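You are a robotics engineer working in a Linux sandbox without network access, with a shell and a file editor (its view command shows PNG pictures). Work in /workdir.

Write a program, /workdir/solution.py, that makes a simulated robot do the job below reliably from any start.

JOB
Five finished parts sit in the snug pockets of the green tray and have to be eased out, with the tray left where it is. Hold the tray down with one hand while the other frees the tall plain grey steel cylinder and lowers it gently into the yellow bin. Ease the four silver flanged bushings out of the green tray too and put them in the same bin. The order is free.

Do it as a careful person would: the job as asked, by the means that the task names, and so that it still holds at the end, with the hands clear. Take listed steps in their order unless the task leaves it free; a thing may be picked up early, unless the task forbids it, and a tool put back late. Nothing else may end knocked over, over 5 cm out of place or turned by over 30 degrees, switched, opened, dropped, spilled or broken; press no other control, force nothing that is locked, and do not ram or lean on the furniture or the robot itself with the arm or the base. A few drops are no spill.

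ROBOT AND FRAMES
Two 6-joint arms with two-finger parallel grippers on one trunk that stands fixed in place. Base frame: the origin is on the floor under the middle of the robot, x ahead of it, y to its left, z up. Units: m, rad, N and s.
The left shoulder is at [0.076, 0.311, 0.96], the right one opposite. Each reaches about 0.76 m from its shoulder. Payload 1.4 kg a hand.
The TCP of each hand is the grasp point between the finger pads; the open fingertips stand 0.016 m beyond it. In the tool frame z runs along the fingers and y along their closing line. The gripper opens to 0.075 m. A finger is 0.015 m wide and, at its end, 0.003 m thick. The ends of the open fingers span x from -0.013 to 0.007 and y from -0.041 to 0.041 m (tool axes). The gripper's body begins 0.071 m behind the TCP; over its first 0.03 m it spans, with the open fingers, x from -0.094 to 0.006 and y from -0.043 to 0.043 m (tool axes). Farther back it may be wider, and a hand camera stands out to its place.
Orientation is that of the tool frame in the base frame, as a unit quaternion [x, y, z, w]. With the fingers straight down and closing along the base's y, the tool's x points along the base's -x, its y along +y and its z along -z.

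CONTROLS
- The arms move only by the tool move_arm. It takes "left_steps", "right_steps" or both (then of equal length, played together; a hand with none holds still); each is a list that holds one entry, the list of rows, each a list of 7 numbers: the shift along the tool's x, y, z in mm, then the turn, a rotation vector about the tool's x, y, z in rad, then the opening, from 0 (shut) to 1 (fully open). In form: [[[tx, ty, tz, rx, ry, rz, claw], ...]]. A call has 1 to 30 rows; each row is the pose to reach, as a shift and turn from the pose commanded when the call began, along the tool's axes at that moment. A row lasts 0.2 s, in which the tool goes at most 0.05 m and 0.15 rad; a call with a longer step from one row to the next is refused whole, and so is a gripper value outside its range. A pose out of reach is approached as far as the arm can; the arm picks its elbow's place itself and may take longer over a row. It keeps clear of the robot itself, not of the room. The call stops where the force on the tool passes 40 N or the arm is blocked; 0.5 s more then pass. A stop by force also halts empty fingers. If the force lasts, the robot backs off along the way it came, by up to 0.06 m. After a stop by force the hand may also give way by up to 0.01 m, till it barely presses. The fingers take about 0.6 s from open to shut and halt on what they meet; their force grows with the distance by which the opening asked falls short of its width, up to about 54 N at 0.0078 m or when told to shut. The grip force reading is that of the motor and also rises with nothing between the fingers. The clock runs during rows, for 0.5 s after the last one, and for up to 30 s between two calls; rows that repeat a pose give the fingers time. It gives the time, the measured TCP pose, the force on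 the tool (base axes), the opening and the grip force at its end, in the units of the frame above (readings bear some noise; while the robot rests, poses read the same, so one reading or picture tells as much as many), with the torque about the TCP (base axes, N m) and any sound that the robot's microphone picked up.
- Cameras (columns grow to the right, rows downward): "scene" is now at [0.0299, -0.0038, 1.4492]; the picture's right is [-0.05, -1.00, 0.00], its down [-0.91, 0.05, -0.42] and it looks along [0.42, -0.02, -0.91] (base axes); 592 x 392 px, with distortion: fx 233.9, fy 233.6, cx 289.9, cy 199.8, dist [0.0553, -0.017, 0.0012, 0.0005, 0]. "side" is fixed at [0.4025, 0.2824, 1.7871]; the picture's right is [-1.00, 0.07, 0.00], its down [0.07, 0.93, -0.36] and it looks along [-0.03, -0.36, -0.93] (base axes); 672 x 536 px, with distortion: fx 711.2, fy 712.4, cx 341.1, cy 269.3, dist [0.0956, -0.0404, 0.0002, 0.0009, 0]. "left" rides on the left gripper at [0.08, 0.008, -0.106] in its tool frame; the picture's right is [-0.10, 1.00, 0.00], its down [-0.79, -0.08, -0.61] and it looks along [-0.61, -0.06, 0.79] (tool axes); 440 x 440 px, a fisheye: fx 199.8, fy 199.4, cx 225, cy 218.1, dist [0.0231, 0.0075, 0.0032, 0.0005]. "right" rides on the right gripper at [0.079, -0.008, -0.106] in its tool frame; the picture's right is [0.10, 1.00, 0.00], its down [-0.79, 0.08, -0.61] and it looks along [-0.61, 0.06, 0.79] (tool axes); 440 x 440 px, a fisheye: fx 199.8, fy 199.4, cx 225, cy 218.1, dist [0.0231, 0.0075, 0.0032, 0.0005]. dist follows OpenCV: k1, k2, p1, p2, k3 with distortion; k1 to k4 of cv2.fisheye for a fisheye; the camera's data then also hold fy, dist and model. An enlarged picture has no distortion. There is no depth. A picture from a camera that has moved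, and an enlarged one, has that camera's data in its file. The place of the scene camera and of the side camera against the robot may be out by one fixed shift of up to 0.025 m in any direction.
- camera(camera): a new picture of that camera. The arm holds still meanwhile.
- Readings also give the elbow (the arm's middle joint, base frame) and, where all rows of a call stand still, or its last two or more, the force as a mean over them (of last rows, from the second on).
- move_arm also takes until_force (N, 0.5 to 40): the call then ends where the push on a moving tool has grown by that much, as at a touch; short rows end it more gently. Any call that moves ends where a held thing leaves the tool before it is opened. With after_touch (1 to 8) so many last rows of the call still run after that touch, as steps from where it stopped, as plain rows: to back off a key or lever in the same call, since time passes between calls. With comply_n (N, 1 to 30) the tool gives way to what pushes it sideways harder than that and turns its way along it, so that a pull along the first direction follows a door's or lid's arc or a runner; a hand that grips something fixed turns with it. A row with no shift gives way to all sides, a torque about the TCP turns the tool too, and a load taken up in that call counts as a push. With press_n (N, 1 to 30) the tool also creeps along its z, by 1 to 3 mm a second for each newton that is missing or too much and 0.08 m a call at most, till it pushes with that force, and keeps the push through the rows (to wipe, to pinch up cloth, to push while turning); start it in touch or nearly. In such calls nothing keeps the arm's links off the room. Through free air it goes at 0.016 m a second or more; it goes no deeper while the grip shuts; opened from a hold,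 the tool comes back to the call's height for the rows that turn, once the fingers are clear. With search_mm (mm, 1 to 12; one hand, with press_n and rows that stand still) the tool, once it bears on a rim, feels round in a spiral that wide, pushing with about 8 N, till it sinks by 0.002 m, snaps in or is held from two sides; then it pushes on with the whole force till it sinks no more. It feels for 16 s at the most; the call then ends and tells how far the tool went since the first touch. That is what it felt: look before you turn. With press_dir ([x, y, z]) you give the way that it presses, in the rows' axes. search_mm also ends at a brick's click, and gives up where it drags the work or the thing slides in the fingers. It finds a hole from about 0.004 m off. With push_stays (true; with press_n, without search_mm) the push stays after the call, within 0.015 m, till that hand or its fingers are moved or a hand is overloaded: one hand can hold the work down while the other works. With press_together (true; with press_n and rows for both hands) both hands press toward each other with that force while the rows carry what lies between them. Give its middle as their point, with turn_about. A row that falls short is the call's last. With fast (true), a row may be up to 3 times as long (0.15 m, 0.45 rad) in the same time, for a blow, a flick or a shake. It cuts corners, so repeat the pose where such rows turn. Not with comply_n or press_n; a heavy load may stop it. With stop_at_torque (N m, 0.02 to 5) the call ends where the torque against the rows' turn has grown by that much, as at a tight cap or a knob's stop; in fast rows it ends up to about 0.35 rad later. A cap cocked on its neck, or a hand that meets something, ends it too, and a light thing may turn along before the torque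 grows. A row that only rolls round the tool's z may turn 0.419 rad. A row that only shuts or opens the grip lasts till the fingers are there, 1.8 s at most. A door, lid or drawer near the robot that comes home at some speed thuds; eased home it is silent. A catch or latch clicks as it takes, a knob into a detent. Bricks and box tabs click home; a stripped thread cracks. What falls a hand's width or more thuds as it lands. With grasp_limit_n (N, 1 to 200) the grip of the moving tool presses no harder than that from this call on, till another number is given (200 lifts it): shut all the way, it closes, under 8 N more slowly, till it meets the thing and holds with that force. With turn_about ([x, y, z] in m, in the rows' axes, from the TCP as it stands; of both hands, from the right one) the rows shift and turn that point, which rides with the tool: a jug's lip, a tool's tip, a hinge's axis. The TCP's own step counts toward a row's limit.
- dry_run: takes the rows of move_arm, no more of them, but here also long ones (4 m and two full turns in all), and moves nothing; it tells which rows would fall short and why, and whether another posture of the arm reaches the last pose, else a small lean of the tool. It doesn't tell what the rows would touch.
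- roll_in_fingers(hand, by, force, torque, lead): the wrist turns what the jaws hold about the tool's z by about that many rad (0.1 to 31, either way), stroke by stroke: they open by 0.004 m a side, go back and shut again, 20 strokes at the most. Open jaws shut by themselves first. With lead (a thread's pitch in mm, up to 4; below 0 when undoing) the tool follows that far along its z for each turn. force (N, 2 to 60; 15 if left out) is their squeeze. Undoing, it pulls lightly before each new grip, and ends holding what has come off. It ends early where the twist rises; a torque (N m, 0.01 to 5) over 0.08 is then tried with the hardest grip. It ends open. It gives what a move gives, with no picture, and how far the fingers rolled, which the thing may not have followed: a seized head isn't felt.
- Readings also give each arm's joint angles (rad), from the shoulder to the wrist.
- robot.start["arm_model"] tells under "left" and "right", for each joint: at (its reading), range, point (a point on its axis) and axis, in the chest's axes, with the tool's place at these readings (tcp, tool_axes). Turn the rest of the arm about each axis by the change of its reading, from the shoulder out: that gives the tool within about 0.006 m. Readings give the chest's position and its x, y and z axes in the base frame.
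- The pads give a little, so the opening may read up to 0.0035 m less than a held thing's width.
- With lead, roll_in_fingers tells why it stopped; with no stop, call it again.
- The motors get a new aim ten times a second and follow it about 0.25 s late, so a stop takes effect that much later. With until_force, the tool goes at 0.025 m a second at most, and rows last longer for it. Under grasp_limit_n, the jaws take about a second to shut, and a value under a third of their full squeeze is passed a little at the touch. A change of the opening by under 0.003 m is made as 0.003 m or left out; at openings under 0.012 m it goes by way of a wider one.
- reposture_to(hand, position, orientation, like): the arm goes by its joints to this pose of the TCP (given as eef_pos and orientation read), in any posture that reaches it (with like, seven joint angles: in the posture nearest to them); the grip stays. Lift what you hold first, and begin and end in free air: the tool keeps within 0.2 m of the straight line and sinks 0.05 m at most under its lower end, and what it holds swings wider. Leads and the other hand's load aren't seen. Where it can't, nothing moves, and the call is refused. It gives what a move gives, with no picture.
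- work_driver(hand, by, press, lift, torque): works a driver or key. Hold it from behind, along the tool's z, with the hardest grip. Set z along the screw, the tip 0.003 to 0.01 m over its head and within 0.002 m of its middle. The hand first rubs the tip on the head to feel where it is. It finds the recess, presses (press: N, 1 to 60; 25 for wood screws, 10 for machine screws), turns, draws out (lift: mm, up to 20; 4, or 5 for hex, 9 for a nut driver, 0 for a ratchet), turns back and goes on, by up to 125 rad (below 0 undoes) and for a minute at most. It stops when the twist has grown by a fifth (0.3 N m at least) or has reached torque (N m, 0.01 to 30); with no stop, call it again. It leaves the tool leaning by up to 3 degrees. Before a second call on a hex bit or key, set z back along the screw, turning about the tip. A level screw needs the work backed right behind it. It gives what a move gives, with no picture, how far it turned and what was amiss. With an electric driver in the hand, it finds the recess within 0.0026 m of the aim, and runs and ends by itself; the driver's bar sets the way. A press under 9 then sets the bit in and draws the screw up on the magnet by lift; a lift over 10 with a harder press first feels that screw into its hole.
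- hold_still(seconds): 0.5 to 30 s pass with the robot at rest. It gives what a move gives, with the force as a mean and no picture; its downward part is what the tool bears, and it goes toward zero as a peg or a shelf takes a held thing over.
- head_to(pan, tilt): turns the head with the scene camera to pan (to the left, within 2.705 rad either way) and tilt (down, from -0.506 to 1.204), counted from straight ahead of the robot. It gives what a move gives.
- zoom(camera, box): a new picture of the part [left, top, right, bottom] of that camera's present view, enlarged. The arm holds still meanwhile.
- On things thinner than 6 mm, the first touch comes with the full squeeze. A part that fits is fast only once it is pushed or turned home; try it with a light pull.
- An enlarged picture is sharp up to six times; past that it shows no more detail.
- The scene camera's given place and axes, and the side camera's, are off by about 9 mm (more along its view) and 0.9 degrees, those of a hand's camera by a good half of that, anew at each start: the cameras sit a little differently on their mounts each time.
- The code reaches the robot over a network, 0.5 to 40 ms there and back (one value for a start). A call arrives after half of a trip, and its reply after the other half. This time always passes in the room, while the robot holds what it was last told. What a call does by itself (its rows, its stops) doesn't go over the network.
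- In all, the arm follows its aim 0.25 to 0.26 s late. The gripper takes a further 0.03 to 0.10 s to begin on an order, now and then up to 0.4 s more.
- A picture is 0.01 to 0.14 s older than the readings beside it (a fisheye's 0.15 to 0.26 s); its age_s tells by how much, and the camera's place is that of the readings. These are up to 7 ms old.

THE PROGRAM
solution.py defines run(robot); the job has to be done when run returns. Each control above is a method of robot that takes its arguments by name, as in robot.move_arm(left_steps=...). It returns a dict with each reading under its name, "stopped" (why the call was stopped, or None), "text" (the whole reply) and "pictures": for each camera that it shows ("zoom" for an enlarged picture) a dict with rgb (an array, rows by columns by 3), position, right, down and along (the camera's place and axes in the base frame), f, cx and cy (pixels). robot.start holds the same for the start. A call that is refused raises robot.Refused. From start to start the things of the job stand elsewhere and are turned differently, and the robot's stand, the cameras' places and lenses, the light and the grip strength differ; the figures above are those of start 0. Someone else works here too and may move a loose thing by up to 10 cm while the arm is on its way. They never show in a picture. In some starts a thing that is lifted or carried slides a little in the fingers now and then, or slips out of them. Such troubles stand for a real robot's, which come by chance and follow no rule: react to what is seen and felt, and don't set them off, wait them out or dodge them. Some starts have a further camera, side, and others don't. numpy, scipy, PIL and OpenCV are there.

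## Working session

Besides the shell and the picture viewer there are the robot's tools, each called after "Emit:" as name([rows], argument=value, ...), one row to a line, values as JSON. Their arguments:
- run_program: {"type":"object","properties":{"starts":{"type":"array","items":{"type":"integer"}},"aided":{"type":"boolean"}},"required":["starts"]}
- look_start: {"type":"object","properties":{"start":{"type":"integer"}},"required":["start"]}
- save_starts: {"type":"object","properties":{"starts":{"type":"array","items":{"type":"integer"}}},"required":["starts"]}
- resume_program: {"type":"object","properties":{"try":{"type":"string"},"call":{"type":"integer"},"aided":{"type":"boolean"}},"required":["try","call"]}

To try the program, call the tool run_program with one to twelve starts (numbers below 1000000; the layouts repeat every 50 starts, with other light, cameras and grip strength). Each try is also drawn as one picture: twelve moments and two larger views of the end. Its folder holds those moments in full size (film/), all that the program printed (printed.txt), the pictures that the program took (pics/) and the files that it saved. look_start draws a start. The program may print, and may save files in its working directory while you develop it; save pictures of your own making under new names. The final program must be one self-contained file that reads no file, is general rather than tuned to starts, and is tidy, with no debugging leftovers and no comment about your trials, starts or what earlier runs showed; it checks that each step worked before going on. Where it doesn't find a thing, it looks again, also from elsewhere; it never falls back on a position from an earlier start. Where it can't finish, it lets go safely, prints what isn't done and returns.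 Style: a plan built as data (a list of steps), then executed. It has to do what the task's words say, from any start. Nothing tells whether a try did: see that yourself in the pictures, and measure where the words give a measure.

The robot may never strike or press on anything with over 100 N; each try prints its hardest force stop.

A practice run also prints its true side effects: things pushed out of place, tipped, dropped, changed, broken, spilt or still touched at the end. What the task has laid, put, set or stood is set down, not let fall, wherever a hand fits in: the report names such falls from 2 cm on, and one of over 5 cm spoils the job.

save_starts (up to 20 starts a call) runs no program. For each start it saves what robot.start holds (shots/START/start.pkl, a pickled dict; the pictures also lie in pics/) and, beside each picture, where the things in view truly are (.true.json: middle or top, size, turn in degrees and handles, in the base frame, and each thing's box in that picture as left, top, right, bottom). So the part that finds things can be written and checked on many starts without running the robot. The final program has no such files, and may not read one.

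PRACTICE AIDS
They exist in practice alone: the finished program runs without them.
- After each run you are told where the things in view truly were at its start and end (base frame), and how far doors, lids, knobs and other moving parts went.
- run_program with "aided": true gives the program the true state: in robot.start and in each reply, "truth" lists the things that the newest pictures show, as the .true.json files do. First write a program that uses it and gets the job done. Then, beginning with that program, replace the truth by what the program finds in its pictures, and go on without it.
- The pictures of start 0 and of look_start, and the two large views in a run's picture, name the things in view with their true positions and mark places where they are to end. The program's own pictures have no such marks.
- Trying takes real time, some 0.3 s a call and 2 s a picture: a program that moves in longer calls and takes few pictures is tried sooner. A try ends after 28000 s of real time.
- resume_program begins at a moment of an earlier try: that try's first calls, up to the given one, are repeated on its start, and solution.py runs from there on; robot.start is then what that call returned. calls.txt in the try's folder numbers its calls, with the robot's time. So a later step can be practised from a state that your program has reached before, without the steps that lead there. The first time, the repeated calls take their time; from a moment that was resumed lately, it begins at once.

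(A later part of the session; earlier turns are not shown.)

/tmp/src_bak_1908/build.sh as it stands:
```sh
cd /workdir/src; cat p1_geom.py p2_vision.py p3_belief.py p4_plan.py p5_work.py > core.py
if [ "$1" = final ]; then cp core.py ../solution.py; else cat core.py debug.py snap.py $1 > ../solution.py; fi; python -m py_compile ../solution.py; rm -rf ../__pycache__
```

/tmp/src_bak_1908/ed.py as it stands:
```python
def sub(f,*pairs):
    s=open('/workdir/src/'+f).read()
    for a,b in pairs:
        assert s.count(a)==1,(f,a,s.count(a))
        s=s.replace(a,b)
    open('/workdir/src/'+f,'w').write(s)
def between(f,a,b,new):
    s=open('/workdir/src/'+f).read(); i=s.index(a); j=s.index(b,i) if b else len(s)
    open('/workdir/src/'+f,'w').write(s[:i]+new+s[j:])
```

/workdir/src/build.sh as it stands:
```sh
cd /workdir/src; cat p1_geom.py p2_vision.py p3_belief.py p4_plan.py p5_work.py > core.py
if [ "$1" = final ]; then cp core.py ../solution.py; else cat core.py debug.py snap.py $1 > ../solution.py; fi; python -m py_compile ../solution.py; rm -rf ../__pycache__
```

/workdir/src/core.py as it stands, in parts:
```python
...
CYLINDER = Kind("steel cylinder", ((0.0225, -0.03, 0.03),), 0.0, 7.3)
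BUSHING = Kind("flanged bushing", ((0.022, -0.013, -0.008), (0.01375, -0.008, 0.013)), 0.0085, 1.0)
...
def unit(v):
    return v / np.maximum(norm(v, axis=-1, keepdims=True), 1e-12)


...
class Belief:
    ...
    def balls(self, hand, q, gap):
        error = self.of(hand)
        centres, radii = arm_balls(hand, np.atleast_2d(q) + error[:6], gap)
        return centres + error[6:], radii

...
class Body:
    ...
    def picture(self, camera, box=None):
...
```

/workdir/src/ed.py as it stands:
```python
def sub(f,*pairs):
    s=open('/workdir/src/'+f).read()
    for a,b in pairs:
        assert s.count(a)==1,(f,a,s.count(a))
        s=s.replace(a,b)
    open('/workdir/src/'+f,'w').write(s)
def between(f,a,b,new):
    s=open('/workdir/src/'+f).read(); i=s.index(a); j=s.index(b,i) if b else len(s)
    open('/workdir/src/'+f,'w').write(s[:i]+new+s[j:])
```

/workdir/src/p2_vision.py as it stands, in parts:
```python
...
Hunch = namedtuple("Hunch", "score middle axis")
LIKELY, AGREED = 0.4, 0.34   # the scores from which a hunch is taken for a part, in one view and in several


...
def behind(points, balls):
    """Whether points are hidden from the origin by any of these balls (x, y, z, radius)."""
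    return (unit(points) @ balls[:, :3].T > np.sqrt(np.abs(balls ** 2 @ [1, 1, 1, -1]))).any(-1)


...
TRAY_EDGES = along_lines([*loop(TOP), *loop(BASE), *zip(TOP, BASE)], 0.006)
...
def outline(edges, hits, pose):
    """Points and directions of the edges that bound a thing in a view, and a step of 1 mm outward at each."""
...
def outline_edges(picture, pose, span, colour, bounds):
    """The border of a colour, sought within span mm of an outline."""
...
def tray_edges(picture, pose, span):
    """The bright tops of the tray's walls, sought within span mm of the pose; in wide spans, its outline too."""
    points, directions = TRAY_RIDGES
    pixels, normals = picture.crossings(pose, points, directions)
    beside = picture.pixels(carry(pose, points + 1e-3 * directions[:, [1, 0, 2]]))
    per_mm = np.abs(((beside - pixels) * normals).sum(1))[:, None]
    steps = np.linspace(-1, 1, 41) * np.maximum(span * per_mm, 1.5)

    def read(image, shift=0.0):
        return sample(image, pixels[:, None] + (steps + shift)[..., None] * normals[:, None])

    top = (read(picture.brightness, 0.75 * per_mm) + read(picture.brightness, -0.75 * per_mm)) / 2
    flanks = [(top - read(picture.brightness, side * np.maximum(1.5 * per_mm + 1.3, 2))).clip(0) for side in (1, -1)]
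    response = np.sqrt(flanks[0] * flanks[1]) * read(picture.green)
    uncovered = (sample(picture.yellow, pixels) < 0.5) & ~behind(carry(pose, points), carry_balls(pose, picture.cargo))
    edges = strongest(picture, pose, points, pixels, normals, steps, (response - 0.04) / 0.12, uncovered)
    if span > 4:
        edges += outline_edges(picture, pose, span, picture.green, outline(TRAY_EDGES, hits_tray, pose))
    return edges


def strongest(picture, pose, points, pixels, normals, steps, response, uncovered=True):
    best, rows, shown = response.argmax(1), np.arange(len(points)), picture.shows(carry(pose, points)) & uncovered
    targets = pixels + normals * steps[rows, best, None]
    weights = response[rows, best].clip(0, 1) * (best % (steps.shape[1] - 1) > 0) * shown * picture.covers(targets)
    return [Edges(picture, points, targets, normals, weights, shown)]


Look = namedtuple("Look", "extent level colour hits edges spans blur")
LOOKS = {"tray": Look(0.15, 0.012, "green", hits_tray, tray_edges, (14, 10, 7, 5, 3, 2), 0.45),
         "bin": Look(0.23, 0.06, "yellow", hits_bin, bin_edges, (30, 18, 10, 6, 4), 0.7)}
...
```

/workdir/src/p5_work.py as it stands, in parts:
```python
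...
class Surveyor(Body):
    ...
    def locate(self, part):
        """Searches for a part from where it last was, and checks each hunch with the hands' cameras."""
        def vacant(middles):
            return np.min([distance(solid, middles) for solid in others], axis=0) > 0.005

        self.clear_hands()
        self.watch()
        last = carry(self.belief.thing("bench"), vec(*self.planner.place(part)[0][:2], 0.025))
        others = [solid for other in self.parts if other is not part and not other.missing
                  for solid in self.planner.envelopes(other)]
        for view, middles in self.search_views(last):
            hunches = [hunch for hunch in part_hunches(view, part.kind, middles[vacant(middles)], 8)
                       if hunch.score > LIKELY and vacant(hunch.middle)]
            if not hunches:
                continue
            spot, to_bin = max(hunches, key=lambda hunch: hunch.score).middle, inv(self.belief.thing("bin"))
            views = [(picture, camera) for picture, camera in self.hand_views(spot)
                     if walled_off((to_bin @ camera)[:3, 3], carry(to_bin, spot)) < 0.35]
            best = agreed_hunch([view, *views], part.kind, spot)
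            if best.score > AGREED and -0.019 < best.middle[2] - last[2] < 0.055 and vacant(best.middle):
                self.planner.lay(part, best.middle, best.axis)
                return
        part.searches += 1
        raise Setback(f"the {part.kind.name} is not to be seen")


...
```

```bash
cd /workdir/src; cat > e.py <<'EOF'
from ed import *
sub('p2_vision.py',
('''    return (unit(points) @ balls[:, :3].T > np.sqrt(np.abs(balls ** 2 @ [1, 1, 1, -1]))).any(-1)
''','''    abreast = unit(points) @ balls[:, :3].T
    nearest = abreast.clip(0, norm(points, axis=-1, keepdims=True))
    return (nearest * (2 * abreast - nearest) > np.abs(balls ** 2 @ [1, 1, 1, -1])).any(-1)
'''),
('''    """The bright tops of the tray's walls, sought within span mm of the pose; in wide spans, its outline too."""
''','''    """The bright tops of the tray's walls, sought within span mm of the pose; in wide spans, its outline."""
    border = outline_edges(picture, pose, span, picture.green, outline(TRAY_EDGES, hits_tray, pose)) if span > 4 else []
    if span > 6:
        return border
'''),
('''    edges = strongest(picture, pose, points, pixels, normals, steps, (response - 0.04) / 0.12, uncovered)
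    if span > 4:
        edges += outline_edges(picture, pose, span, picture.green, outline(TRAY_EDGES, hits_tray, pose))
    return edges
''','''    return strongest(picture, pose, points, pixels, normals, steps, (response - 0.04) / 0.12, uncovered) + border
'''),
("tray_edges, (14, 10, 7, 5, 3, 2)","tray_edges, (20, 14, 10, 7, 5, 3, 2)"))
EOF
python e.py; rm e.py; bash build.sh; awk 'length>120' p?_*.py; sed -n 60,100p debug.py | cut -c1-220 | head -14; cd ../runs; for f in 03[3-9]_*/dbg.txt 040_*/dbg.txt; do awk -v f=${f:1:2}${f:9:3} '/SETBACK the steel cylinder slipped/{k="C"} /SETBACK the flanged bushing slipped/{k="B"} /refine [23]/{last=$3" "$4} /ROUTE/{if(last){printf "%s %s %s; ", f,k,last}; last=""}' $f; done | tr ';' '\n' | sort -k2,2 -k4,4n | awk '{printf "%s:%s%s/%s ", $1,$2,$3,$4}'
```

```text
def refine_part(views, *a):
    out = _refine(views, *a); D("   refine", len(views), "%.2f" % out[0], out[1] * 1000, (out[2] * 100).round())
    if not LOC or LOC[-1]["views"][-1][0] != views[-1][0].n:
        s = WORKER[0]; LOC.append(dict(views=[(p.n, c, p.screens) for p, c in views], kind=a[0].name, tray=s.belief.thing("tray"), bin=s.belief.thing("bin"), parts=[(p.kind.name, p.on, *s.planner.place(p), p.lost) for p 
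    return out
WORKER = []
@wrap(Body, "__init__")
def _(old, s, r): old(s, r); WORKER.append(s)
@wrap(Planner, "lay")
def _(old, s, p, m, a): old(s, p, m, a); D("FOUND", p.kind.name, p.on, m * 1000, p.middle * 1000, "tilt %.0f" % np.degrees(np.arccos(a[2])), "tray", s.belief.thing("tray")[:3, 3] * 1000)
_init = Setback.__init__
def _i(s, *a): D("SETBACK", *a); _init(s, *a)
Setback.__init__ = _i
_run = run
:/ 35227:B3/0.09 38313:B3/0.09 34235:B2/0.14 35247:B3/0.14 35227:B3/0.17 39337:B3/0.17 33230:B3/0.20 36304:B3/0.21 35227:B3/0.24 35213:B3/0.25 39324:B3/0.25 33230:B3/0.28 38318:B3/0.28 39324:B3/0.28 35114:B3/0.29 38327:B3/0.29 34237:B3/0.30 39335:B3/0.32 39339:B3/0.32 34232:B3/0.35 40348:B3/0.35 34241:B3/0.36 35107:B3/0.36 40349:B3/0.36 34240:B3/0.38 38323:B3/0.39 34232:B3/0.40 35107:B3/0.41 40348:B3/0.41 33213:B3/0.41 37313:B3/0.42 38327:B3/0.44 38327:B3/0.44 35213:B3/0.45 35114:B3/0.46 37313:B3/0.46 37318:B3/0.46 35114:B3/0.47 38327:B3/0.49 35247:B3/0.50 34235:B3/0.51 35247:B3/0.51 36302:B2/0.54 35247:B3/0.55 38329:B3/0.56 35213:B3/0.57 35239:B3/0.57 38313:B3/0.57 35227:B3/0.61 40347:B2/0.63 34247:B3/0.66 37314:B2/0.66 35107:B3/0.71 35107:B3/0.72 35114:B3/0.74 39333:C3/0.17 33227:C3/0.21 34245:C3/0.21 36306:C3/0.22 37316:C3/0.23 35213:C3/0.25 40351:C3/0.26 40351:C3/0.27 35247:C3/0.28 40351:C3/0.29 39331:C3/0.30 37316:C3/0.31 39333:C3/0.31 38316:C3/0.34 39339:C3/0.34 37313:C2/0.47 39336:C3/0.49 33220:C3/0.51 35107:C3/0.54 34240:C3/0.64 35114:C3/0.64 39336:C3/0.69 
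```

```bash
cd /workdir/dev; cat > g6.py <<'EOF'
import glob,re
out={'s':[],'f':[]}
for f in sorted(glob.glob('/workdir/runs/03[3-9]_*/dbg.txt')+glob.glob('/workdir/runs/04*/dbg.txt')):
    sc={}
    for l in open(f):
        m=re.match(r' *(\d+) +refine (\d) ([-.\d]+) (\[.*?\])',l)
        if m: sc[m[4]]=(float(m[3]),m[2])
        m=re.match(r' *(\d+) FOUND (\w)\w+ \w+ (\w+) (\[.*?\]).*tilt (\d+)',l)
        if m: out[m[2]].append((*sc.get(m[4],(0,0)),f[15:17]+f[23:26],m[3][:2],m[5]))
for k,v in out.items(): print(k,' '.join(f'{a}/{b}:{c}{d}{e}' for a,b,c,d,e in sorted(v)[:24]))
EOF
python g6.py; sed -n '/^def walled_off/,$p' ../src/p2_vision.py | sed -n '/^def part_template/,$p' | head -120
```

```text
s 0.34/3:40351tr107 0.35/3:40351tr77 0.37/3:40351be88 0.47/2:37313bi90 0.48/3:37316be0 0.51/3:33220tr2 0.52/3:39333tr1 0.54/3:35107tr75 0.58/3:34245tr1 0.58/3:36306tr75 0.61/3:37316tr2 0.62/3:38316tr1 0.64/3:34240tr0 0.64/3:39339be90 0.65/3:35114be89 0.65/3:39333tr1 0.66/3:35213be89 0.67/3:33227tr17 0.69/3:39336be89 0.71/3:39336be89 0.72/3:39331be90 0.73/3:35247be90
f 0.35/3:35114be23 0.35/3:36304bi4 0.36/3:35227be23 0.41/3:33213bi3 0.42/2:34235bi1 0.43/3:39324tr4 0.45/3:35107be111 0.45/3:35213tr2 0.45/3:35227tr22 0.46/3:33230tr3 0.46/3:33230tr5 0.5/3:34237tr2 0.5/3:35213tr3 0.5/3:35227tr0 0.5/3:39335tr2 0.51/3:34235tr1 0.51/3:35247tr3 0.51/3:38327tr1 0.52/3:38318tr14 0.53/3:35247tr3 0.53/3:40349bi2 0.54/2:36302bi1 0.54/3:40348tr18 0.55/3:34232tr4
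def part_template(picture, kind, middles, axes):
    """Pixels of a part at each of these poses, and the features that speak for it there."""
    points, directions, weights = part_edges(kind)
    toward_eye = unit(-middles)
    aside = unit(np.cross(axes, toward_eye))
    poses = frame(middles, np.stack([np.cross(aside, axes), aside, axes], -1))
    pixels, normals = picture.crossings(poses, points, directions)
    elevation = np.degrees(np.arcsin((axes * toward_eye).sum(1).clip(-1, 1)))
    weights = weights[np.round(elevation / 5 + 18).astype(int)]
    x, y = normals[..., 0], normals[..., 1]
    edges = vec(x * x - y * y, 2 * x * y, 0)
    grain = (edges * weights).sum(1, keepdims=True)   # what any set of parallel lines would match
    return pixels, ((edges - grain) / np.sqrt(1 - (grain ** 2).sum(2, keepdims=True)) - 0.4 * UP) * weights


def likeness(views, kind, middles, axes):
    """How well a part at each of these poses fits the (picture, camera pose) pairs."""
    total = 0
    for picture, camera in views:
        pixels, wanted = part_template(picture, kind, carry(inv(camera), middles), axes @ camera[:3, :3])
        total = total + (sample(picture.features, pixels) * wanted).sum((1, 2))
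    return total / len(views)


def part_hunches(view, kind, middles, count, alike=-1.0):
    """The likeliest poses at these middles in one view; at one spot, their axes are less alike than that cosine."""
    picture, camera = view
    z, around = np.linspace(1, -1, 160), 2.39996 * np.arange(160)
    axes = vec(np.sqrt(1 - z * z) * np.cos(around), np.sqrt(1 - z * z) * np.sin(around), z)[:80 * len(kind.drums)]
    centre = carry(inv(camera), middles.mean(0))
    pixels, wanted = part_template(picture, kind, centre, axes @ camera[:3, :3])
    steps = np.round(pixels - picture.pixels(centre)).astype(int)
    reach, places, scores = np.abs(steps).max(), picture.pixels(carry(inv(camera), middles)), []
    features = np.pad(picture.features, [(reach, reach), (reach, reach), (0, 0)])
    for (columns, rows), values in zip(np.swapaxes(steps, 1, 2) + reach, wanted):
        template = np.zeros((2 * reach + 1, 2 * reach + 1, 3), np.float32)
        np.add.at(template, (rows, columns), values)
        scores.append(sample(cv2.dilate(cv2.matchTemplate(features, template, cv2.TM_CCORR), np.ones((3, 3))), places))
    scores, found = np.array(scores), []
    for _ in range(count):
        axis, middle = np.unravel_index(scores.argmax(), scores.shape)
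        scores[np.ix_(axes @ axes[axis] >= alike, norm(middles - middles[middle], axis=1) < 0.012)] = -np.inf
        found.append(refine_part([view], kind, middles[middle], axes[axis], 0.002 * np.eye(3), 0.2))
    return found


def refine_part(views, kind, middle, axis, shift, sway):
    """The best fit near a pose; the rows of shift, and sway, set the first steps."""
    dice = np.random.default_rng(0)
    middles, axes = np.array([middle]), np.array([axis])
    for scale in np.geomspace(1, 0.04, 12):
        parents = dice.integers(len(middles), size=400)
        middles = np.vstack([middles, middles[parents] + scale * dice.normal(size=(400, len(shift))) @ shift])
        axes = np.vstack([axes, unit(axes[parents] + scale * sway * dice.normal(size=(400, 3)))])
        scores = likeness(views, kind, middles, axes)
        keep = np.argsort(-scores)[:20]
        middles, axes = middles[keep], axes[keep]
    return Hunch(scores.max(), middles[0], axes[0])


def places_round(spot, half):
    return spot + lattice(*[np.arange(-half, half, 0.002)] * 2, [0])


def agreed_hunch(views, kind, spot):
    """The pose near a spot that fits several views best."""
    fits = []
    for view in views:
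        shifts = np.vstack([0.002 * np.eye(3), 0.01 * unit(spot - view[1][:3, 3])])
        fits += [refine_part(views, kind, hunch.middle, hunch.axis, shifts, 0.15)
                 for hunch in part_hunches(view, kind, places_round(spot, 0.03), 4, alike=0.8)]
    return max(fits, key=lambda hunch: hunch.score)


def finger_edges(hand, gap):
    """Edges of the fingers that the hand's own camera sees, in the tool's frame."""
    finger = [[(7, 2.45, 15), (7, 7.4, -12.5)], [(7, 7.4, -12.5), (7, 21.45, -46)], [(-8.1, 0.1, 12), (-17.9, 0.1, 0)],
              [(-17.9, 0.1, 0), (-40.1, 1.6, -25)]] + [[(6, 0.2, 16), (6, 1.4, 16)]] * 3
    rack = [[(7, -30, -64), (7, -14, -64)], [(7, -35, -66), (7, -35, -72)]]
    return along_lines(np.vstack([(np.array(lines) / 1000 + [0, gap / 2, 0]) * [1, side, 1]
                                  for side, lines in ((SIDE[hand], finger + rack), (-SIDE[hand], finger))]), 0.003)


def camera_mount(pictures, nominal):
    """Where a hand's camera truly sits in the tool's frame, from its pictures of the open fingers."""
    points, directions = finger_edges(pictures[0].camera, pictures[0].gap)
    points, directions = carry(inv(nominal), points), directions @ nominal[:3, :3]

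    def contrast(picture, pose, steps):
        pixels, normals = picture.crossings(pose, points, directions)
        starts = [(pixels + along * normals[:, ::-1] * [1, -1])[:, None] for along in (-1.5, 0, 1.5)]
        sides = [sum(sample(picture.shade, start + (steps + side)[:, None] * normals[:, None]) for start in starts)
                 for side in (-0.8, 0.8)]
        step = norm(sides[0] - sides[1], axis=-1) / 3
        return pixels, normals, step / (step + 0.25)

    def find_edges(pose, span):
        steps, found = np.linspace(-0.6, 0.6, 41) * span, []
        for picture in pictures:
            pixels, normals, response = contrast(picture, pose, steps)
            found += strongest(picture, pose, points, pixels, normals, np.tile(steps, (len(points), 1)), response)
        return found

    shifts, score = lattice(range(-14, 15), range(-14, 15), range(-30, 31, 2)) / 1000, 0
    steps = np.arange(-70, 70.1, 0.5)
    for picture in pictures:
        pixels, normals, response = (a[::2] for a in contrast(picture, frame(), steps))
        response = gaussian_filter1d(maximum_filter1d(response, 5), 2)
        across = ((picture.pixels(points[::2] + shifts[:, None]) - pixels) * normals).sum(-1)
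        score = score + response[np.arange(len(pixels)), np.searchsorted(steps[:-1], across - 0.25)].mean(1)
    leeway = np.array([1] * 3 + [0.015] * 3)
    fits = [fit_edges(frame(shifts[score.argmax()] + UP * depth), find_edges, (6.5, 4, 2.5), leeway)
            for depth in (0, -0.003, 0.003)]
    return nominal @ inv(max(fits, key=lambda fit: fit.matched).pose)
```

```bash
cd /workdir/src; cat > e.py <<'EOF'
from ed import *
sub('p2_vision.py',
('''LIKELY, AGREED = 0.4, 0.34   # the scores from which a hunch is taken for a part, in one view and in several
''','''LIKELY = 0.4                               # the score in one view from which a hunch is worth a closer look
AGREED = {CYLINDER: 0.41, BUSHING: 0.34}   # the score in several views from which it is taken for the part
'''))
sub('p5_work.py',("best.score > AGREED and","best.score > AGREED[part.kind] and"))
EOF
python e.py; rm e.py; bash build.sh; awk 'length>120' p?_*.py; python /tmp/lint.py | grep -v " [xyzid]$"
```

```text
once: ['run']
```

Emit:
run_program(starts=[334,434,352,353,354,355,356,357,358,359,361,362])

```text
start 334: the program ran to its end; ended at 774 s after 342 calls; force stops 0; side effects: none; picture: runs/041_start334/film.png
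truly, at the start (base frame, m): pocket tray middle [0.252, 0.413, 0.723], turned -45.0 degrees; steel blank middle [0.287, 0.342, 0.749], turned -45.0 degrees; parts bin middle [0.487, 0.066, 0.777], turned -158.0 degrees; flanged bushing middle [0.216, 0.413, 0.732], turned -45.0 degrees; flanged bushing middle [0.252, 0.449, 0.732], turned -45.0 degrees; flanged bushing middle [0.287, 0.413, 0.732], turned -45.0 degrees; flanged bushing middle [0.216, 0.484, 0.732], turned -45.0 degrees
truly, at the end (base frame, m): pocket tray middle [0.251, 0.405, 0.723], turned -47.0 degrees; steel blank middle [0.466, 0.228, 0.749], turned -65.0 degrees; parts bin middle [0.475, 0.142, 0.777], turned -158.0 degrees; flanged bushing middle [0.438, 0.128, 0.732], turned 39.0 degrees; flanged bushing middle [0.462, 0.071, 0.732], turned -67.0 degrees; flanged bushing middle [0.497, 0.137, 0.732], turned -164.0 degrees; flanged bushing middle [0.463, 0.175, 0.732], turned -105.0 degrees; reject tray middle [0.108, 0.75, 0.735], turned -45.0 degrees
truly, parts that move: bench scale tare button slides from 0 (shut) to 2 (open) mm: -0 at the start, -0 to -0 on the way, -0 at the end; gauge lifting lever turns from 0 (shut) to 60 (open) degrees: 0 at the start, 0 to 0 on the way, 0 at the end; gauge power button slides from 0 (shut) to 3 (open) mm: -0 at the start, -0 to -0 on the way, -0 at the end; gauge plunger slides from 0 (shut) to 21 (open) mm: -0 at the start, -0 to -0 on the way, -0 at the end
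put part 3 of 5 into the bin: the flanged bushing slipped out of the left hand
All five parts are in the bin.

start 434: the program ran to its end; ended at 580 s after 268 calls; force stops 0; side effects: none; picture: runs/041_start434/film.png
truly, at the start (base frame, m): pocket tray middle [0.252, 0.413, 0.723], turned -45.0 degrees; steel blank middle [0.287, 0.342, 0.749], turned -45.0 degrees; parts bin middle [0.487, 0.066, 0.777], turned -158.0 degrees; flanged bushing middle [0.216, 0.413, 0.732], turned -45.0 degrees; flanged bushing middle [0.252, 0.449, 0.732], turned -45.0 degrees; flanged bushing middle [0.287, 0.413, 0.732], turned -45.0 degrees; flanged bushing middle [0.216, 0.484, 0.732], turned -45.0 degrees; marker pen middle [0.549, 0.512, 0.724], turned -37.0 degrees
truly, at the end (base frame, m): pocket tray middle [0.251, 0.41, 0.723], turned -45.0 degrees; steel blank middle [0.478, 0.154, 0.749], turned -54.0 degrees; parts bin middle [0.487, 0.066, 0.777], turned -158.0 degrees; flanged bushing middle [0.469, 0.009, 0.732], turned 31.0 degrees; flanged bushing middle [0.44, 0.082, 0.732], turned -113.0 degrees; flanged bushing middle [0.492, 0.054, 0.732], turned -171.0 degrees; flanged bushing middle [0.493, 0.104, 0.732], turned -105.0 degrees; reject tray middle [0.108, 0.75, 0.735], turned -45.0 degrees
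truly, parts that move: bench scale tare button slides from 0 (shut) to 2 (open) mm: -0 at the start, -0 to -0 on the way, -0 at the end; gauge lifting lever turns from 0 (shut) to 60 (open) degrees: 0 at the start, 0 to 0 on the way, 0 at the end; gauge power button slides from 0 (shut) to 3 (open) mm: -0 at the start, -0 to -0 on the way, -0 at the end; gauge plunger slides from 0 (shut) to 21 (open) mm: -0 at the start, -0 to -0 on the way, -0 at the end
All five parts are in the bin.

start 352: the program ran to its end; ended at 678 s after 311 calls; force stops 0; side effects: none; picture: runs/041_start352/film.png
truly, at the start (base frame, m): pocket tray middle [0.473, 0.08, 0.723], turned -90.0 degrees; steel blank middle [0.448, 0.004, 0.749], turned -90.0 degrees; parts bin middle [0.451, -0.27, 0.777], turned 32.0 degrees; flanged bushing middle [0.448, 0.105, 0.732], turned -90.0 degrees; flanged bushing middle [0.498, 0.105, 0.732], turned -90.0 degrees; flanged bushing middle [0.498, 0.055, 0.732], turned -90.0 degrees; flanged bushing middle [0.498, 0.156, 0.732], turned -90.0 degrees
truly, at the end (base frame, m): pocket tray middle [0.472, 0.077, 0.723], turned -92.0 degrees; steel blank middle [0.433, -0.205, 0.742], turned -148.0 degrees; parts bin middle [0.451, -0.27, 0.777], turned 32.0 degrees; flanged bushing middle [0.536, -0.319, 0.732], turned 155.0 degrees; flanged bushing middle [0.494, -0.293, 0.732], turned 142.0 degrees; flanged bushing middle [0.43, -0.305, 0.732], turned -85.0 degrees; flanged bushing middle [0.478, -0.352, 0.732], turned 163.0 degrees
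truly, parts that move: bench scale tare button slides from 0 (shut) to 2 (open) mm: -0 at the start, -0 to -0 on the way, -0 at the end; gauge lifting lever turns from 0 (shut) to 60 (open) degrees: 0 at the start, 0 to 0 on the way, 0 at the end; gauge power button slides from 0 (shut) to 3 (open) mm: -0 at the start, -0 to -0 on the way, -0 at the end; gauge plunger slides from 0 (shut) to 21 (open) mm: -0 at the start, -0 to -0 on the way, -0 at the end
put part 1 of 5 into the bin: the steel cylinder slipped out of the right hand
put part 1 of 5 into the bin: the steel cylinder slipped out of the right hand
All five parts are in the bin.

start 353: the program ran to its end; ended at 471 s after 227 calls; force stops 0; side effects: none; picture: runs/041_start353/film.png
truly, at the start (base frame, m): pocket tray middle [0.531, 0.03, 0.723], turned -90.0 degrees; steel blank middle [0.506, -0.046, 0.749], turned -90.0 degrees; parts bin middle [0.514, -0.375, 0.777], turned 92.0 degrees; flanged bushing middle [0.506, 0.055, 0.732], turned -90.0 degrees; flanged bushing middle [0.556, 0.055, 0.732], turned -90.0 degrees; flanged bushing middle [0.556, 0.005, 0.732], turned -90.0 degrees; flanged bushing middle [0.556, 0.106, 0.732], turned -90.0 degrees
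truly, at the end (base frame, m): pocket tray middle [0.53, 0.03, 0.723], turned -90.0 degrees; steel blank middle [0.485, -0.337, 0.749], turned -119.0 degrees; parts bin middle [0.514, -0.375, 0.777], turned 92.0 degrees; flanged bushing middle [0.6, -0.412, 0.732], turned 158.0 degrees; flanged bushing middle [0.599, -0.353, 0.732], turned -160.0 degrees; flanged bushing middle [0.55, -0.376, 0.732], turned -131.0 degrees; flanged bushing middle [0.484, -0.393, 0.732], turned -37.0 degrees
truly, parts that move: bench scale tare button slides from 0 (shut) to 2 (open) mm: -0 at the start, -0 to -0 on the way, -0 at the end; gauge lifting lever turns from 0 (shut) to 60 (open) degrees: 0 at the start, 0 to 0 on the way, 0 at the end; gauge power button slides from 0 (shut) to 3 (open) mm: -0 at the start, -0 to -0 on the way, -0 at the end; gauge plunger slides from 0 (shut) to 21 (open) mm: -0 at the start, -0 to -0 on the way, -0 at the end
All five parts are in the bin.

start 354: the program ran to its end; ended at 522 s after 258 calls; force stops 0; side effects: none; picture: runs/041_start354/film.png
truly, at the start (base frame, m): pocket tray middle [0.57, 0.175, 0.723], turned -90.0 degrees; steel blank middle [0.545, 0.099, 0.749], turned -90.0 degrees; parts bin middle [0.525, -0.176, 0.777], turned -93.0 degrees; flanged bushing middle [0.545, 0.2, 0.732], turned -90.0 degrees; flanged bushing middle [0.595, 0.2, 0.732], turned -90.0 degrees; flanged bushing middle [0.595, 0.15, 0.732], turned -90.0 degrees; flanged bushing middle [0.595, 0.251, 0.732], turned -90.0 degrees; bench scale tare button middle [0.689, -0.315, 0.734], slid to -0.0 (shut 0.0, open 0.002); bench scale middle [0.775, -0.26, 0.724], turned -90.0 degrees
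truly, at the end (base frame, m): pocket tray middle [0.567, 0.173, 0.723], turned -90.0 degrees; steel blank middle [0.593, -0.179, 0.749], turned -163.0 degrees; parts bin middle [0.525, -0.176, 0.777], turned -93.0 degrees; flanged bushing middle [0.511, -0.156, 0.732], turned -148.0 degrees; flanged bushing middle [0.507, -0.217, 0.732], turned -55.0 degrees; flanged bushing middle [0.469, -0.134, 0.732], turned -120.0 degrees; flanged bushing middle [0.46, -0.213, 0.732], turned -88.0 degrees
truly, parts that move: bench scale tare button slides from 0 (shut) to 2 (open) mm: -0 at the start, -0 to -0 on the way, -0 at the end; gauge lifting lever turns from 0 (shut) to 60 (open) degrees: 0 at the start, 0 to 0 on the way, 0 at the end; gauge plunger slides from 0 (shut) to 21 (open) mm: -0 at the start, -0 to -0 on the way, -0 at the end; gauge power button slides from 0 (shut) to 3 (open) mm: -0 at the start, -0 to -0 on the way, -0 at the end
All five parts are in the bin.

start 355: the program ran to its end; ended at 457 s after 224 calls; force stops 0; side effects: none; picture: runs/041_start355/film.png
truly, at the start (base frame, m): pocket tray middle [0.477, 0.13, 0.723], turned -90.0 degrees; steel blank middle [0.452, 0.054, 0.749], turned -90.0 degrees; parts bin middle [0.464, -0.166, 0.777], turned -72.0 degrees; flanged bushing middle [0.452, 0.155, 0.732], turned -90.0 degrees; flanged bushing middle [0.502, 0.155, 0.732], turned -90.0 degrees; flanged bushing middle [0.502, 0.105, 0.732], turned -90.0 degrees; flanged bushing middle [0.502, 0.206, 0.732], turned -90.0 degrees; bench scale tare button middle [0.639, -0.315, 0.734], slid to -0.0 (shut 0.0, open 0.002); bench scale middle [0.725, -0.26, 0.724], turned -90.0 degrees
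truly, at the end (base frame, m): pocket tray middle [0.476, 0.13, 0.723], turned -90.0 degrees; steel blank middle [0.387, -0.192, 0.749], turned -94.0 degrees; parts bin middle [0.464, -0.166, 0.777], turned -72.0 degrees; flanged bushing middle [0.472, -0.184, 0.732], turned -122.0 degrees; flanged bushing middle [0.49, -0.138, 0.732], turned -117.0 degrees; flanged bushing middle [0.431, -0.157, 0.732], turned -139.0 degrees; flanged bushing middle [0.545, -0.137, 0.732], turned -106.0 degrees
truly, parts that move: bench scale tare button slides from 0 (shut) to 2 (open) mm: -0 at the start, -0 to -0 on the way, -0 at the end; gauge lifting lever turns from 0 (shut) to 60 (open) degrees: 0 at the start, 0 to 0 on the way, 0 at the end; gauge power button slides from 0 (shut) to 3 (open) mm: -0 at the start, -0 to -0 on the way, -0 at the end; gauge plunger slides from 0 (shut) to 21 (open) mm: -0 at the start, -0 to -0 on the way, -0 at the end
All five parts are in the bin.

start 356: the program ran to its end; ended at 517 s after 290 calls; force stops 0; side effects: none; picture: runs/041_start356/film.png
truly, at the start (base frame, m): pocket tray middle [0.57, 0.07, 0.723], turned -90.0 degrees; steel blank middle [0.545, -0.006, 0.749], turned -90.0 degrees; parts bin middle [0.497, -0.228, 0.777], turned 154.0 degrees; flanged bushing middle [0.545, 0.095, 0.732], turned -90.0 degrees; flanged bushing middle [0.595, 0.095, 0.732], turned -90.0 degrees; flanged bushing middle [0.595, 0.045, 0.732], turned -90.0 degrees; flanged bushing middle [0.595, 0.146, 0.732], turned -90.0 degrees
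truly, at the end (base frame, m): pocket tray middle [0.569, 0.071, 0.723], turned -90.0 degrees; steel blank middle [0.485, -0.256, 0.749], turned -136.0 degrees; parts bin middle [0.497, -0.228, 0.777], turned 154.0 degrees; flanged bushing middle [0.496, -0.202, 0.732], turned -155.0 degrees; flanged bushing middle [0.554, -0.161, 0.732], turned -64.0 degrees; flanged bushing middle [0.551, -0.211, 0.732], turned -100.0 degrees; flanged bushing middle [0.503, -0.139, 0.732], turned -137.0 degrees
truly, parts that move: bench scale tare button slides from 0 (shut) to 2 (open) mm: -0 at the start, -0 to -0 on the way, -0 at the end; gauge lifting lever turns from 0 (shut) to 60 (open) degrees: 0 at the start, 0 to 0 on the way, 0 at the end; gauge power button slides from 0 (shut) to 3 (open) mm: -0 at the start, -0 to -0 on the way, -0 at the end
All five parts are in the bin.

start 357: the program ran to its end; ended at 467 s after 217 calls; force stops 0; side effects: none; picture: runs/041_start357/film.png
truly, at the start (base frame, m): pocket tray middle [0.487, 0.08, 0.723], turned -90.0 degrees; steel blank middle [0.462, 0.004, 0.749], turned -90.0 degrees; parts bin middle [0.451, -0.293, 0.777], turned -114.0 degrees; flanged bushing middle [0.462, 0.105, 0.732], turned -90.0 degrees; flanged bushing middle [0.512, 0.105, 0.732], turned -90.0 degrees; flanged bushing middle [0.512, 0.055, 0.732], turned -90.0 degrees; flanged bushing middle [0.512, 0.156, 0.732], turned -90.0 degrees
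truly, at the end (base frame, m): pocket tray middle [0.488, 0.078, 0.723], turned -90.0 degrees; steel blank middle [0.377, -0.26, 0.749], turned -122.0 degrees; parts bin middle [0.451, -0.293, 0.777], turned -114.0 degrees; flanged bushing middle [0.53, -0.325, 0.732], turned 176.0 degrees; flanged bushing middle [0.45, -0.288, 0.732], turned 155.0 degrees; flanged bushing middle [0.462, -0.34, 0.732], turned -52.0 degrees; flanged bushing middle [0.495, -0.288, 0.732], turned -159.0 degrees
truly, parts that move: bench scale tare button slides from 0 (shut) to 2 (open) mm: -0 at the start, -0 to -0 on the way, -0 at the end; gauge lifting lever turns from 0 (shut) to 60 (open) degrees: 0 at the start, 0 to 0 on the way, 0 at the end; gauge power button slides from 0 (shut) to 3 (open) mm: -0 at the start, -0 to -0 on the way, -0 at the end; gauge plunger slides from 0 (shut) to 21 (open) mm: -0 at the start, -0 to -0 on the way, -0 at the end
All five parts are in the bin.

start 358: the program ran to its end; ended at 702 s after 332 calls; force stops 0; side effects: none; picture: runs/041_start358/film.png
truly, at the start (base frame, m): pocket tray middle [0.47, 0.1, 0.723], turned -90.0 degrees; steel blank middle [0.445, 0.024, 0.749], turned -90.0 degrees; parts bin middle [0.414, -0.249, 0.777], turned 104.0 degrees; flanged bushing middle [0.445, 0.125, 0.732], turned -90.0 degrees; flanged bushing middle [0.495, 0.125, 0.732], turned -90.0 degrees; flanged bushing middle [0.495, 0.075, 0.732], turned -90.0 degrees; flanged bushing middle [0.495, 0.176, 0.732], turned -90.0 degrees
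truly, at the end (base frame, m): pocket tray middle [0.471, 0.101, 0.723], turned -91.0 degrees; steel blank middle [0.375, -0.217, 0.749], turned -132.0 degrees; parts bin middle [0.414, -0.249, 0.777], turned 104.0 degrees; flanged bushing middle [0.422, -0.263, 0.732], turned -50.0 degrees; flanged bushing middle [0.448, -0.221, 0.732], turned -114.0 degrees; flanged bushing middle [0.51, -0.266, 0.732], turned 172.0 degrees; flanged bushing middle [0.49, -0.188, 0.732], turned -112.0 degrees
truly, parts that move: bench scale tare button slides from 0 (shut) to 2 (open) mm: -0 at the start, -0 to -0 on the way, -0 at the end; gauge lifting lever turns from 0 (shut) to 60 (open) degrees: 0 at the start, 0 to 0 on the way, 0 at the end; gauge power button slides from 0 (shut) to 3 (open) mm: -0 at the start, -0 to -0 on the way, -0 at the end; gauge plunger slides from 0 (shut) to 21 (open) mm: -0 at the start, -0 to -0 on the way, -0 at the end
put part 1 of 5 into the bin: the steel cylinder slipped out of the right hand
put part 1 of 5 into the bin: the steel cylinder slipped out of the right hand
All five parts are in the bin.

start 359: the program ran to its end; ended at 572 s after 276 calls; force stops 0; side effects: none; picture: runs/041_start359/film.png
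truly, at the start (base frame, m): pocket tray middle [0.57, 0.026, 0.723], turned -90.0 degrees; steel blank middle [0.545, -0.05, 0.749], turned -90.0 degrees; parts bin middle [0.522, -0.364, 0.777], turned -100.0 degrees; flanged bushing middle [0.545, 0.051, 0.732], turned -90.0 degrees; flanged bushing middle [0.595, 0.051, 0.732], turned -90.0 degrees; flanged bushing middle [0.595, 0.001, 0.732], turned -90.0 degrees; flanged bushing middle [0.595, 0.102, 0.732], turned -90.0 degrees
truly, at the end (base frame, m): pocket tray middle [0.567, 0.025, 0.723], turned -90.0 degrees; steel blank middle [0.442, -0.349, 0.749], turned -114.0 degrees; parts bin middle [0.522, -0.364, 0.777], turned -100.0 degrees; flanged bushing middle [0.511, -0.344, 0.732], turned -134.0 degrees; flanged bushing middle [0.559, -0.372, 0.732], turned -174.0 degrees; flanged bushing middle [0.505, -0.402, 0.732], turned 172.0 degrees; flanged bushing middle [0.605, -0.379, 0.732], turned -132.0 degrees
truly, parts that move: bench scale tare button slides from 0 (shut) to 2 (open) mm: -0 at the start, -0 to -0 on the way, -0 at the end; gauge lifting lever turns from 0 (shut) to 60 (open) degrees: 0 at the start, 0 to 0 on the way, 0 at the end; gauge power button slides from 0 (shut) to 3 (open) mm: -0 at the start, -0 to -0 on the way, -0 at the end; gauge plunger slides from 0 (shut) to 21 (open) mm: -0 at the start, -0 to -0 on the way, -0 at the end
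put part 4 of 5 into the bin: the flanged bushing slipped out of the right hand
All five parts are in the bin.

start 361: the program ran to its end; ended at 563 s after 264 calls; force stops 0; side effects: none; picture: runs/041_start361/film.png
truly, at the start (base frame, m): pocket tray middle [0.47, 0.079, 0.723], turned -90.0 degrees; steel blank middle [0.445, 0.003, 0.749], turned -90.0 degrees; parts bin middle [0.396, -0.214, 0.777], turned 84.0 degrees; flanged bushing middle [0.445, 0.104, 0.732], turned -90.0 degrees; flanged bushing middle [0.495, 0.104, 0.732], turned -90.0 degrees; flanged bushing middle [0.495, 0.054, 0.732], turned -90.0 degrees; flanged bushing middle [0.495, 0.155, 0.732], turned -90.0 degrees; bench scale middle [0.675, -0.36, 0.724], turned -90.0 degrees; gauge lifting lever middle [0.835, -0.393, 0.9], turned to 0.0 degrees (shut 0.0, open 60.0)
truly, at the end (base frame, m): pocket tray middle [0.469, 0.079, 0.723], turned -90.0 degrees; steel blank middle [0.316, -0.207, 0.749], turned -58.0 degrees; parts bin middle [0.396, -0.214, 0.777], turned 84.0 degrees; flanged bushing middle [0.478, -0.264, 0.732], turned -77.0 degrees; flanged bushing middle [0.435, -0.217, 0.732], turned -133.0 degrees; flanged bushing middle [0.395, -0.25, 0.732], turned -44.0 degrees; flanged bushing middle [0.487, -0.204, 0.732], turned -144.0 degrees
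truly, parts that move: gauge lifting lever turns from 0 (shut) to 60 (open) degrees: 0 at the start, 0 to 0 on the way, 0 at the end; bench scale tare button slides from 0 (shut) to 2 (open) mm: -0 at the start, -0 to -0 on the way, -0 at the end; gauge power button slides from 0 (shut) to 3 (open) mm: -0 at the start, -0 to -0 on the way, -0 at the end; gauge plunger slides from 0 (shut) to 21 (open) mm: -0 at the start, -0 to -0 on the way, -0 at the end
put part 2 of 5 into the bin: the flanged bushing slipped out of the right hand
All five parts are in the bin.

start 362: the program ran to its end; ended at 453 s after 211 calls; force stops 0; side effects: none; picture: runs/041_start362/film.png
truly, at the start (base frame, m): pocket tray middle [0.302, 0.363, 0.723], turned -45.0 degrees; steel blank middle [0.338, 0.291, 0.749], turned -45.0 degrees; parts bin middle [0.506, 0.064, 0.777], turned -45.0 degrees; flanged bushing middle [0.266, 0.363, 0.732], turned -45.0 degrees; flanged bushing middle [0.302, 0.398, 0.732], turned -45.0 degrees; flanged bushing middle [0.338, 0.363, 0.732], turned -45.0 degrees; flanged bushing middle [0.266, 0.434, 0.732], turned -45.0 degrees
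truly, at the end (base frame, m): pocket tray middle [0.3, 0.358, 0.723], turned -45.0 degrees; steel blank middle [0.563, 0.119, 0.749], turned 151.0 degrees; parts bin middle [0.506, 0.064, 0.777], turned -45.0 degrees; flanged bushing middle [0.464, -0.011, 0.732], turned -47.0 degrees; flanged bushing middle [0.444, 0.054, 0.732], turned -73.0 degrees; flanged bushing middle [0.489, 0.1, 0.732], turned -93.0 degrees; flanged bushing middle [0.508, 0.036, 0.732], turned 46.0 degrees; reject tray middle [0.158, 0.7, 0.735], turned -45.0 degrees
truly, parts that move: bench scale tare button slides from 0 (shut) to 2 (open) mm: -0 at the start, -0 to -0 on the way, -0 at the end; gauge lifting lever turns from 0 (shut) to 60 (open) degrees: 0 at the start, 0 to 0 on the way, 0 at the end; gauge power button slides from 0 (shut) to 3 (open) mm: -0 at the start, -0 to -0 on the way, -0 at the end; gauge plunger slides from 0 (shut) to 21 (open) mm: -0 at the start, -0 to -0 on the way, -0 at the end
All five parts are in the bin.
```

```bash
cd /workdir/src && ls -la && cat build.sh && wc -l p?_*.py
```

```text
total 248
drwxr-xr-x 2 agent agent  4096 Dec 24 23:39 .
drwxr-xr-x 9 agent agent  4096 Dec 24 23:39 ..
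-rw-r--r-- 1 agent agent   261 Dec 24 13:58 build.sh
-rw-r--r-- 1 agent agent 94331 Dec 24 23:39 core.py
-rw-r--r-- 1 agent agent  5037 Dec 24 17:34 debug.py
-rw-r--r-- 1 agent agent   612 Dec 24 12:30 drops.py
-rw-r--r-- 1 agent agent   353 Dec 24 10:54 ed.py
-rw-r--r-- 1 agent agent 15704 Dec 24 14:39 exp.py
-rw-r--r-- 1 agent agent 10429 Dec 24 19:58 p1_geom.py
-rw-r--r-- 1 agent agent 24419 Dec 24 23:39 p2_vision.py
-rw-r--r-- 1 agent agent  5248 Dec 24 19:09 p3_belief.py
-rw-r--r-- 1 agent agent 25663 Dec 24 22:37 p4_plan.py
-rw-r--r-- 1 agent agent 28572 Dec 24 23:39 p5_work.py
-rw-r--r-- 1 agent agent  1417 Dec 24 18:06 snap.py
-rw-r--r-- 1 agent agent   932 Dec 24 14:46 topple.py
cd /workdir/src; cat p1_geom.py p2_vision.py p3_belief.py p4_plan.py p5_work.py > core.py
if [ "$1" = final ]; then cp core.py ../solution.py; else cat core.py debug.py snap.py $1 > ../solution.py; fi; python -m py_compile ../solution.py; rm -rf ../__pycache__
  231 p1_geom.py
  473 p2_vision.py
  122 p3_belief.py
  440 p4_plan.py
  566 p5_work.py
 1832 total
```

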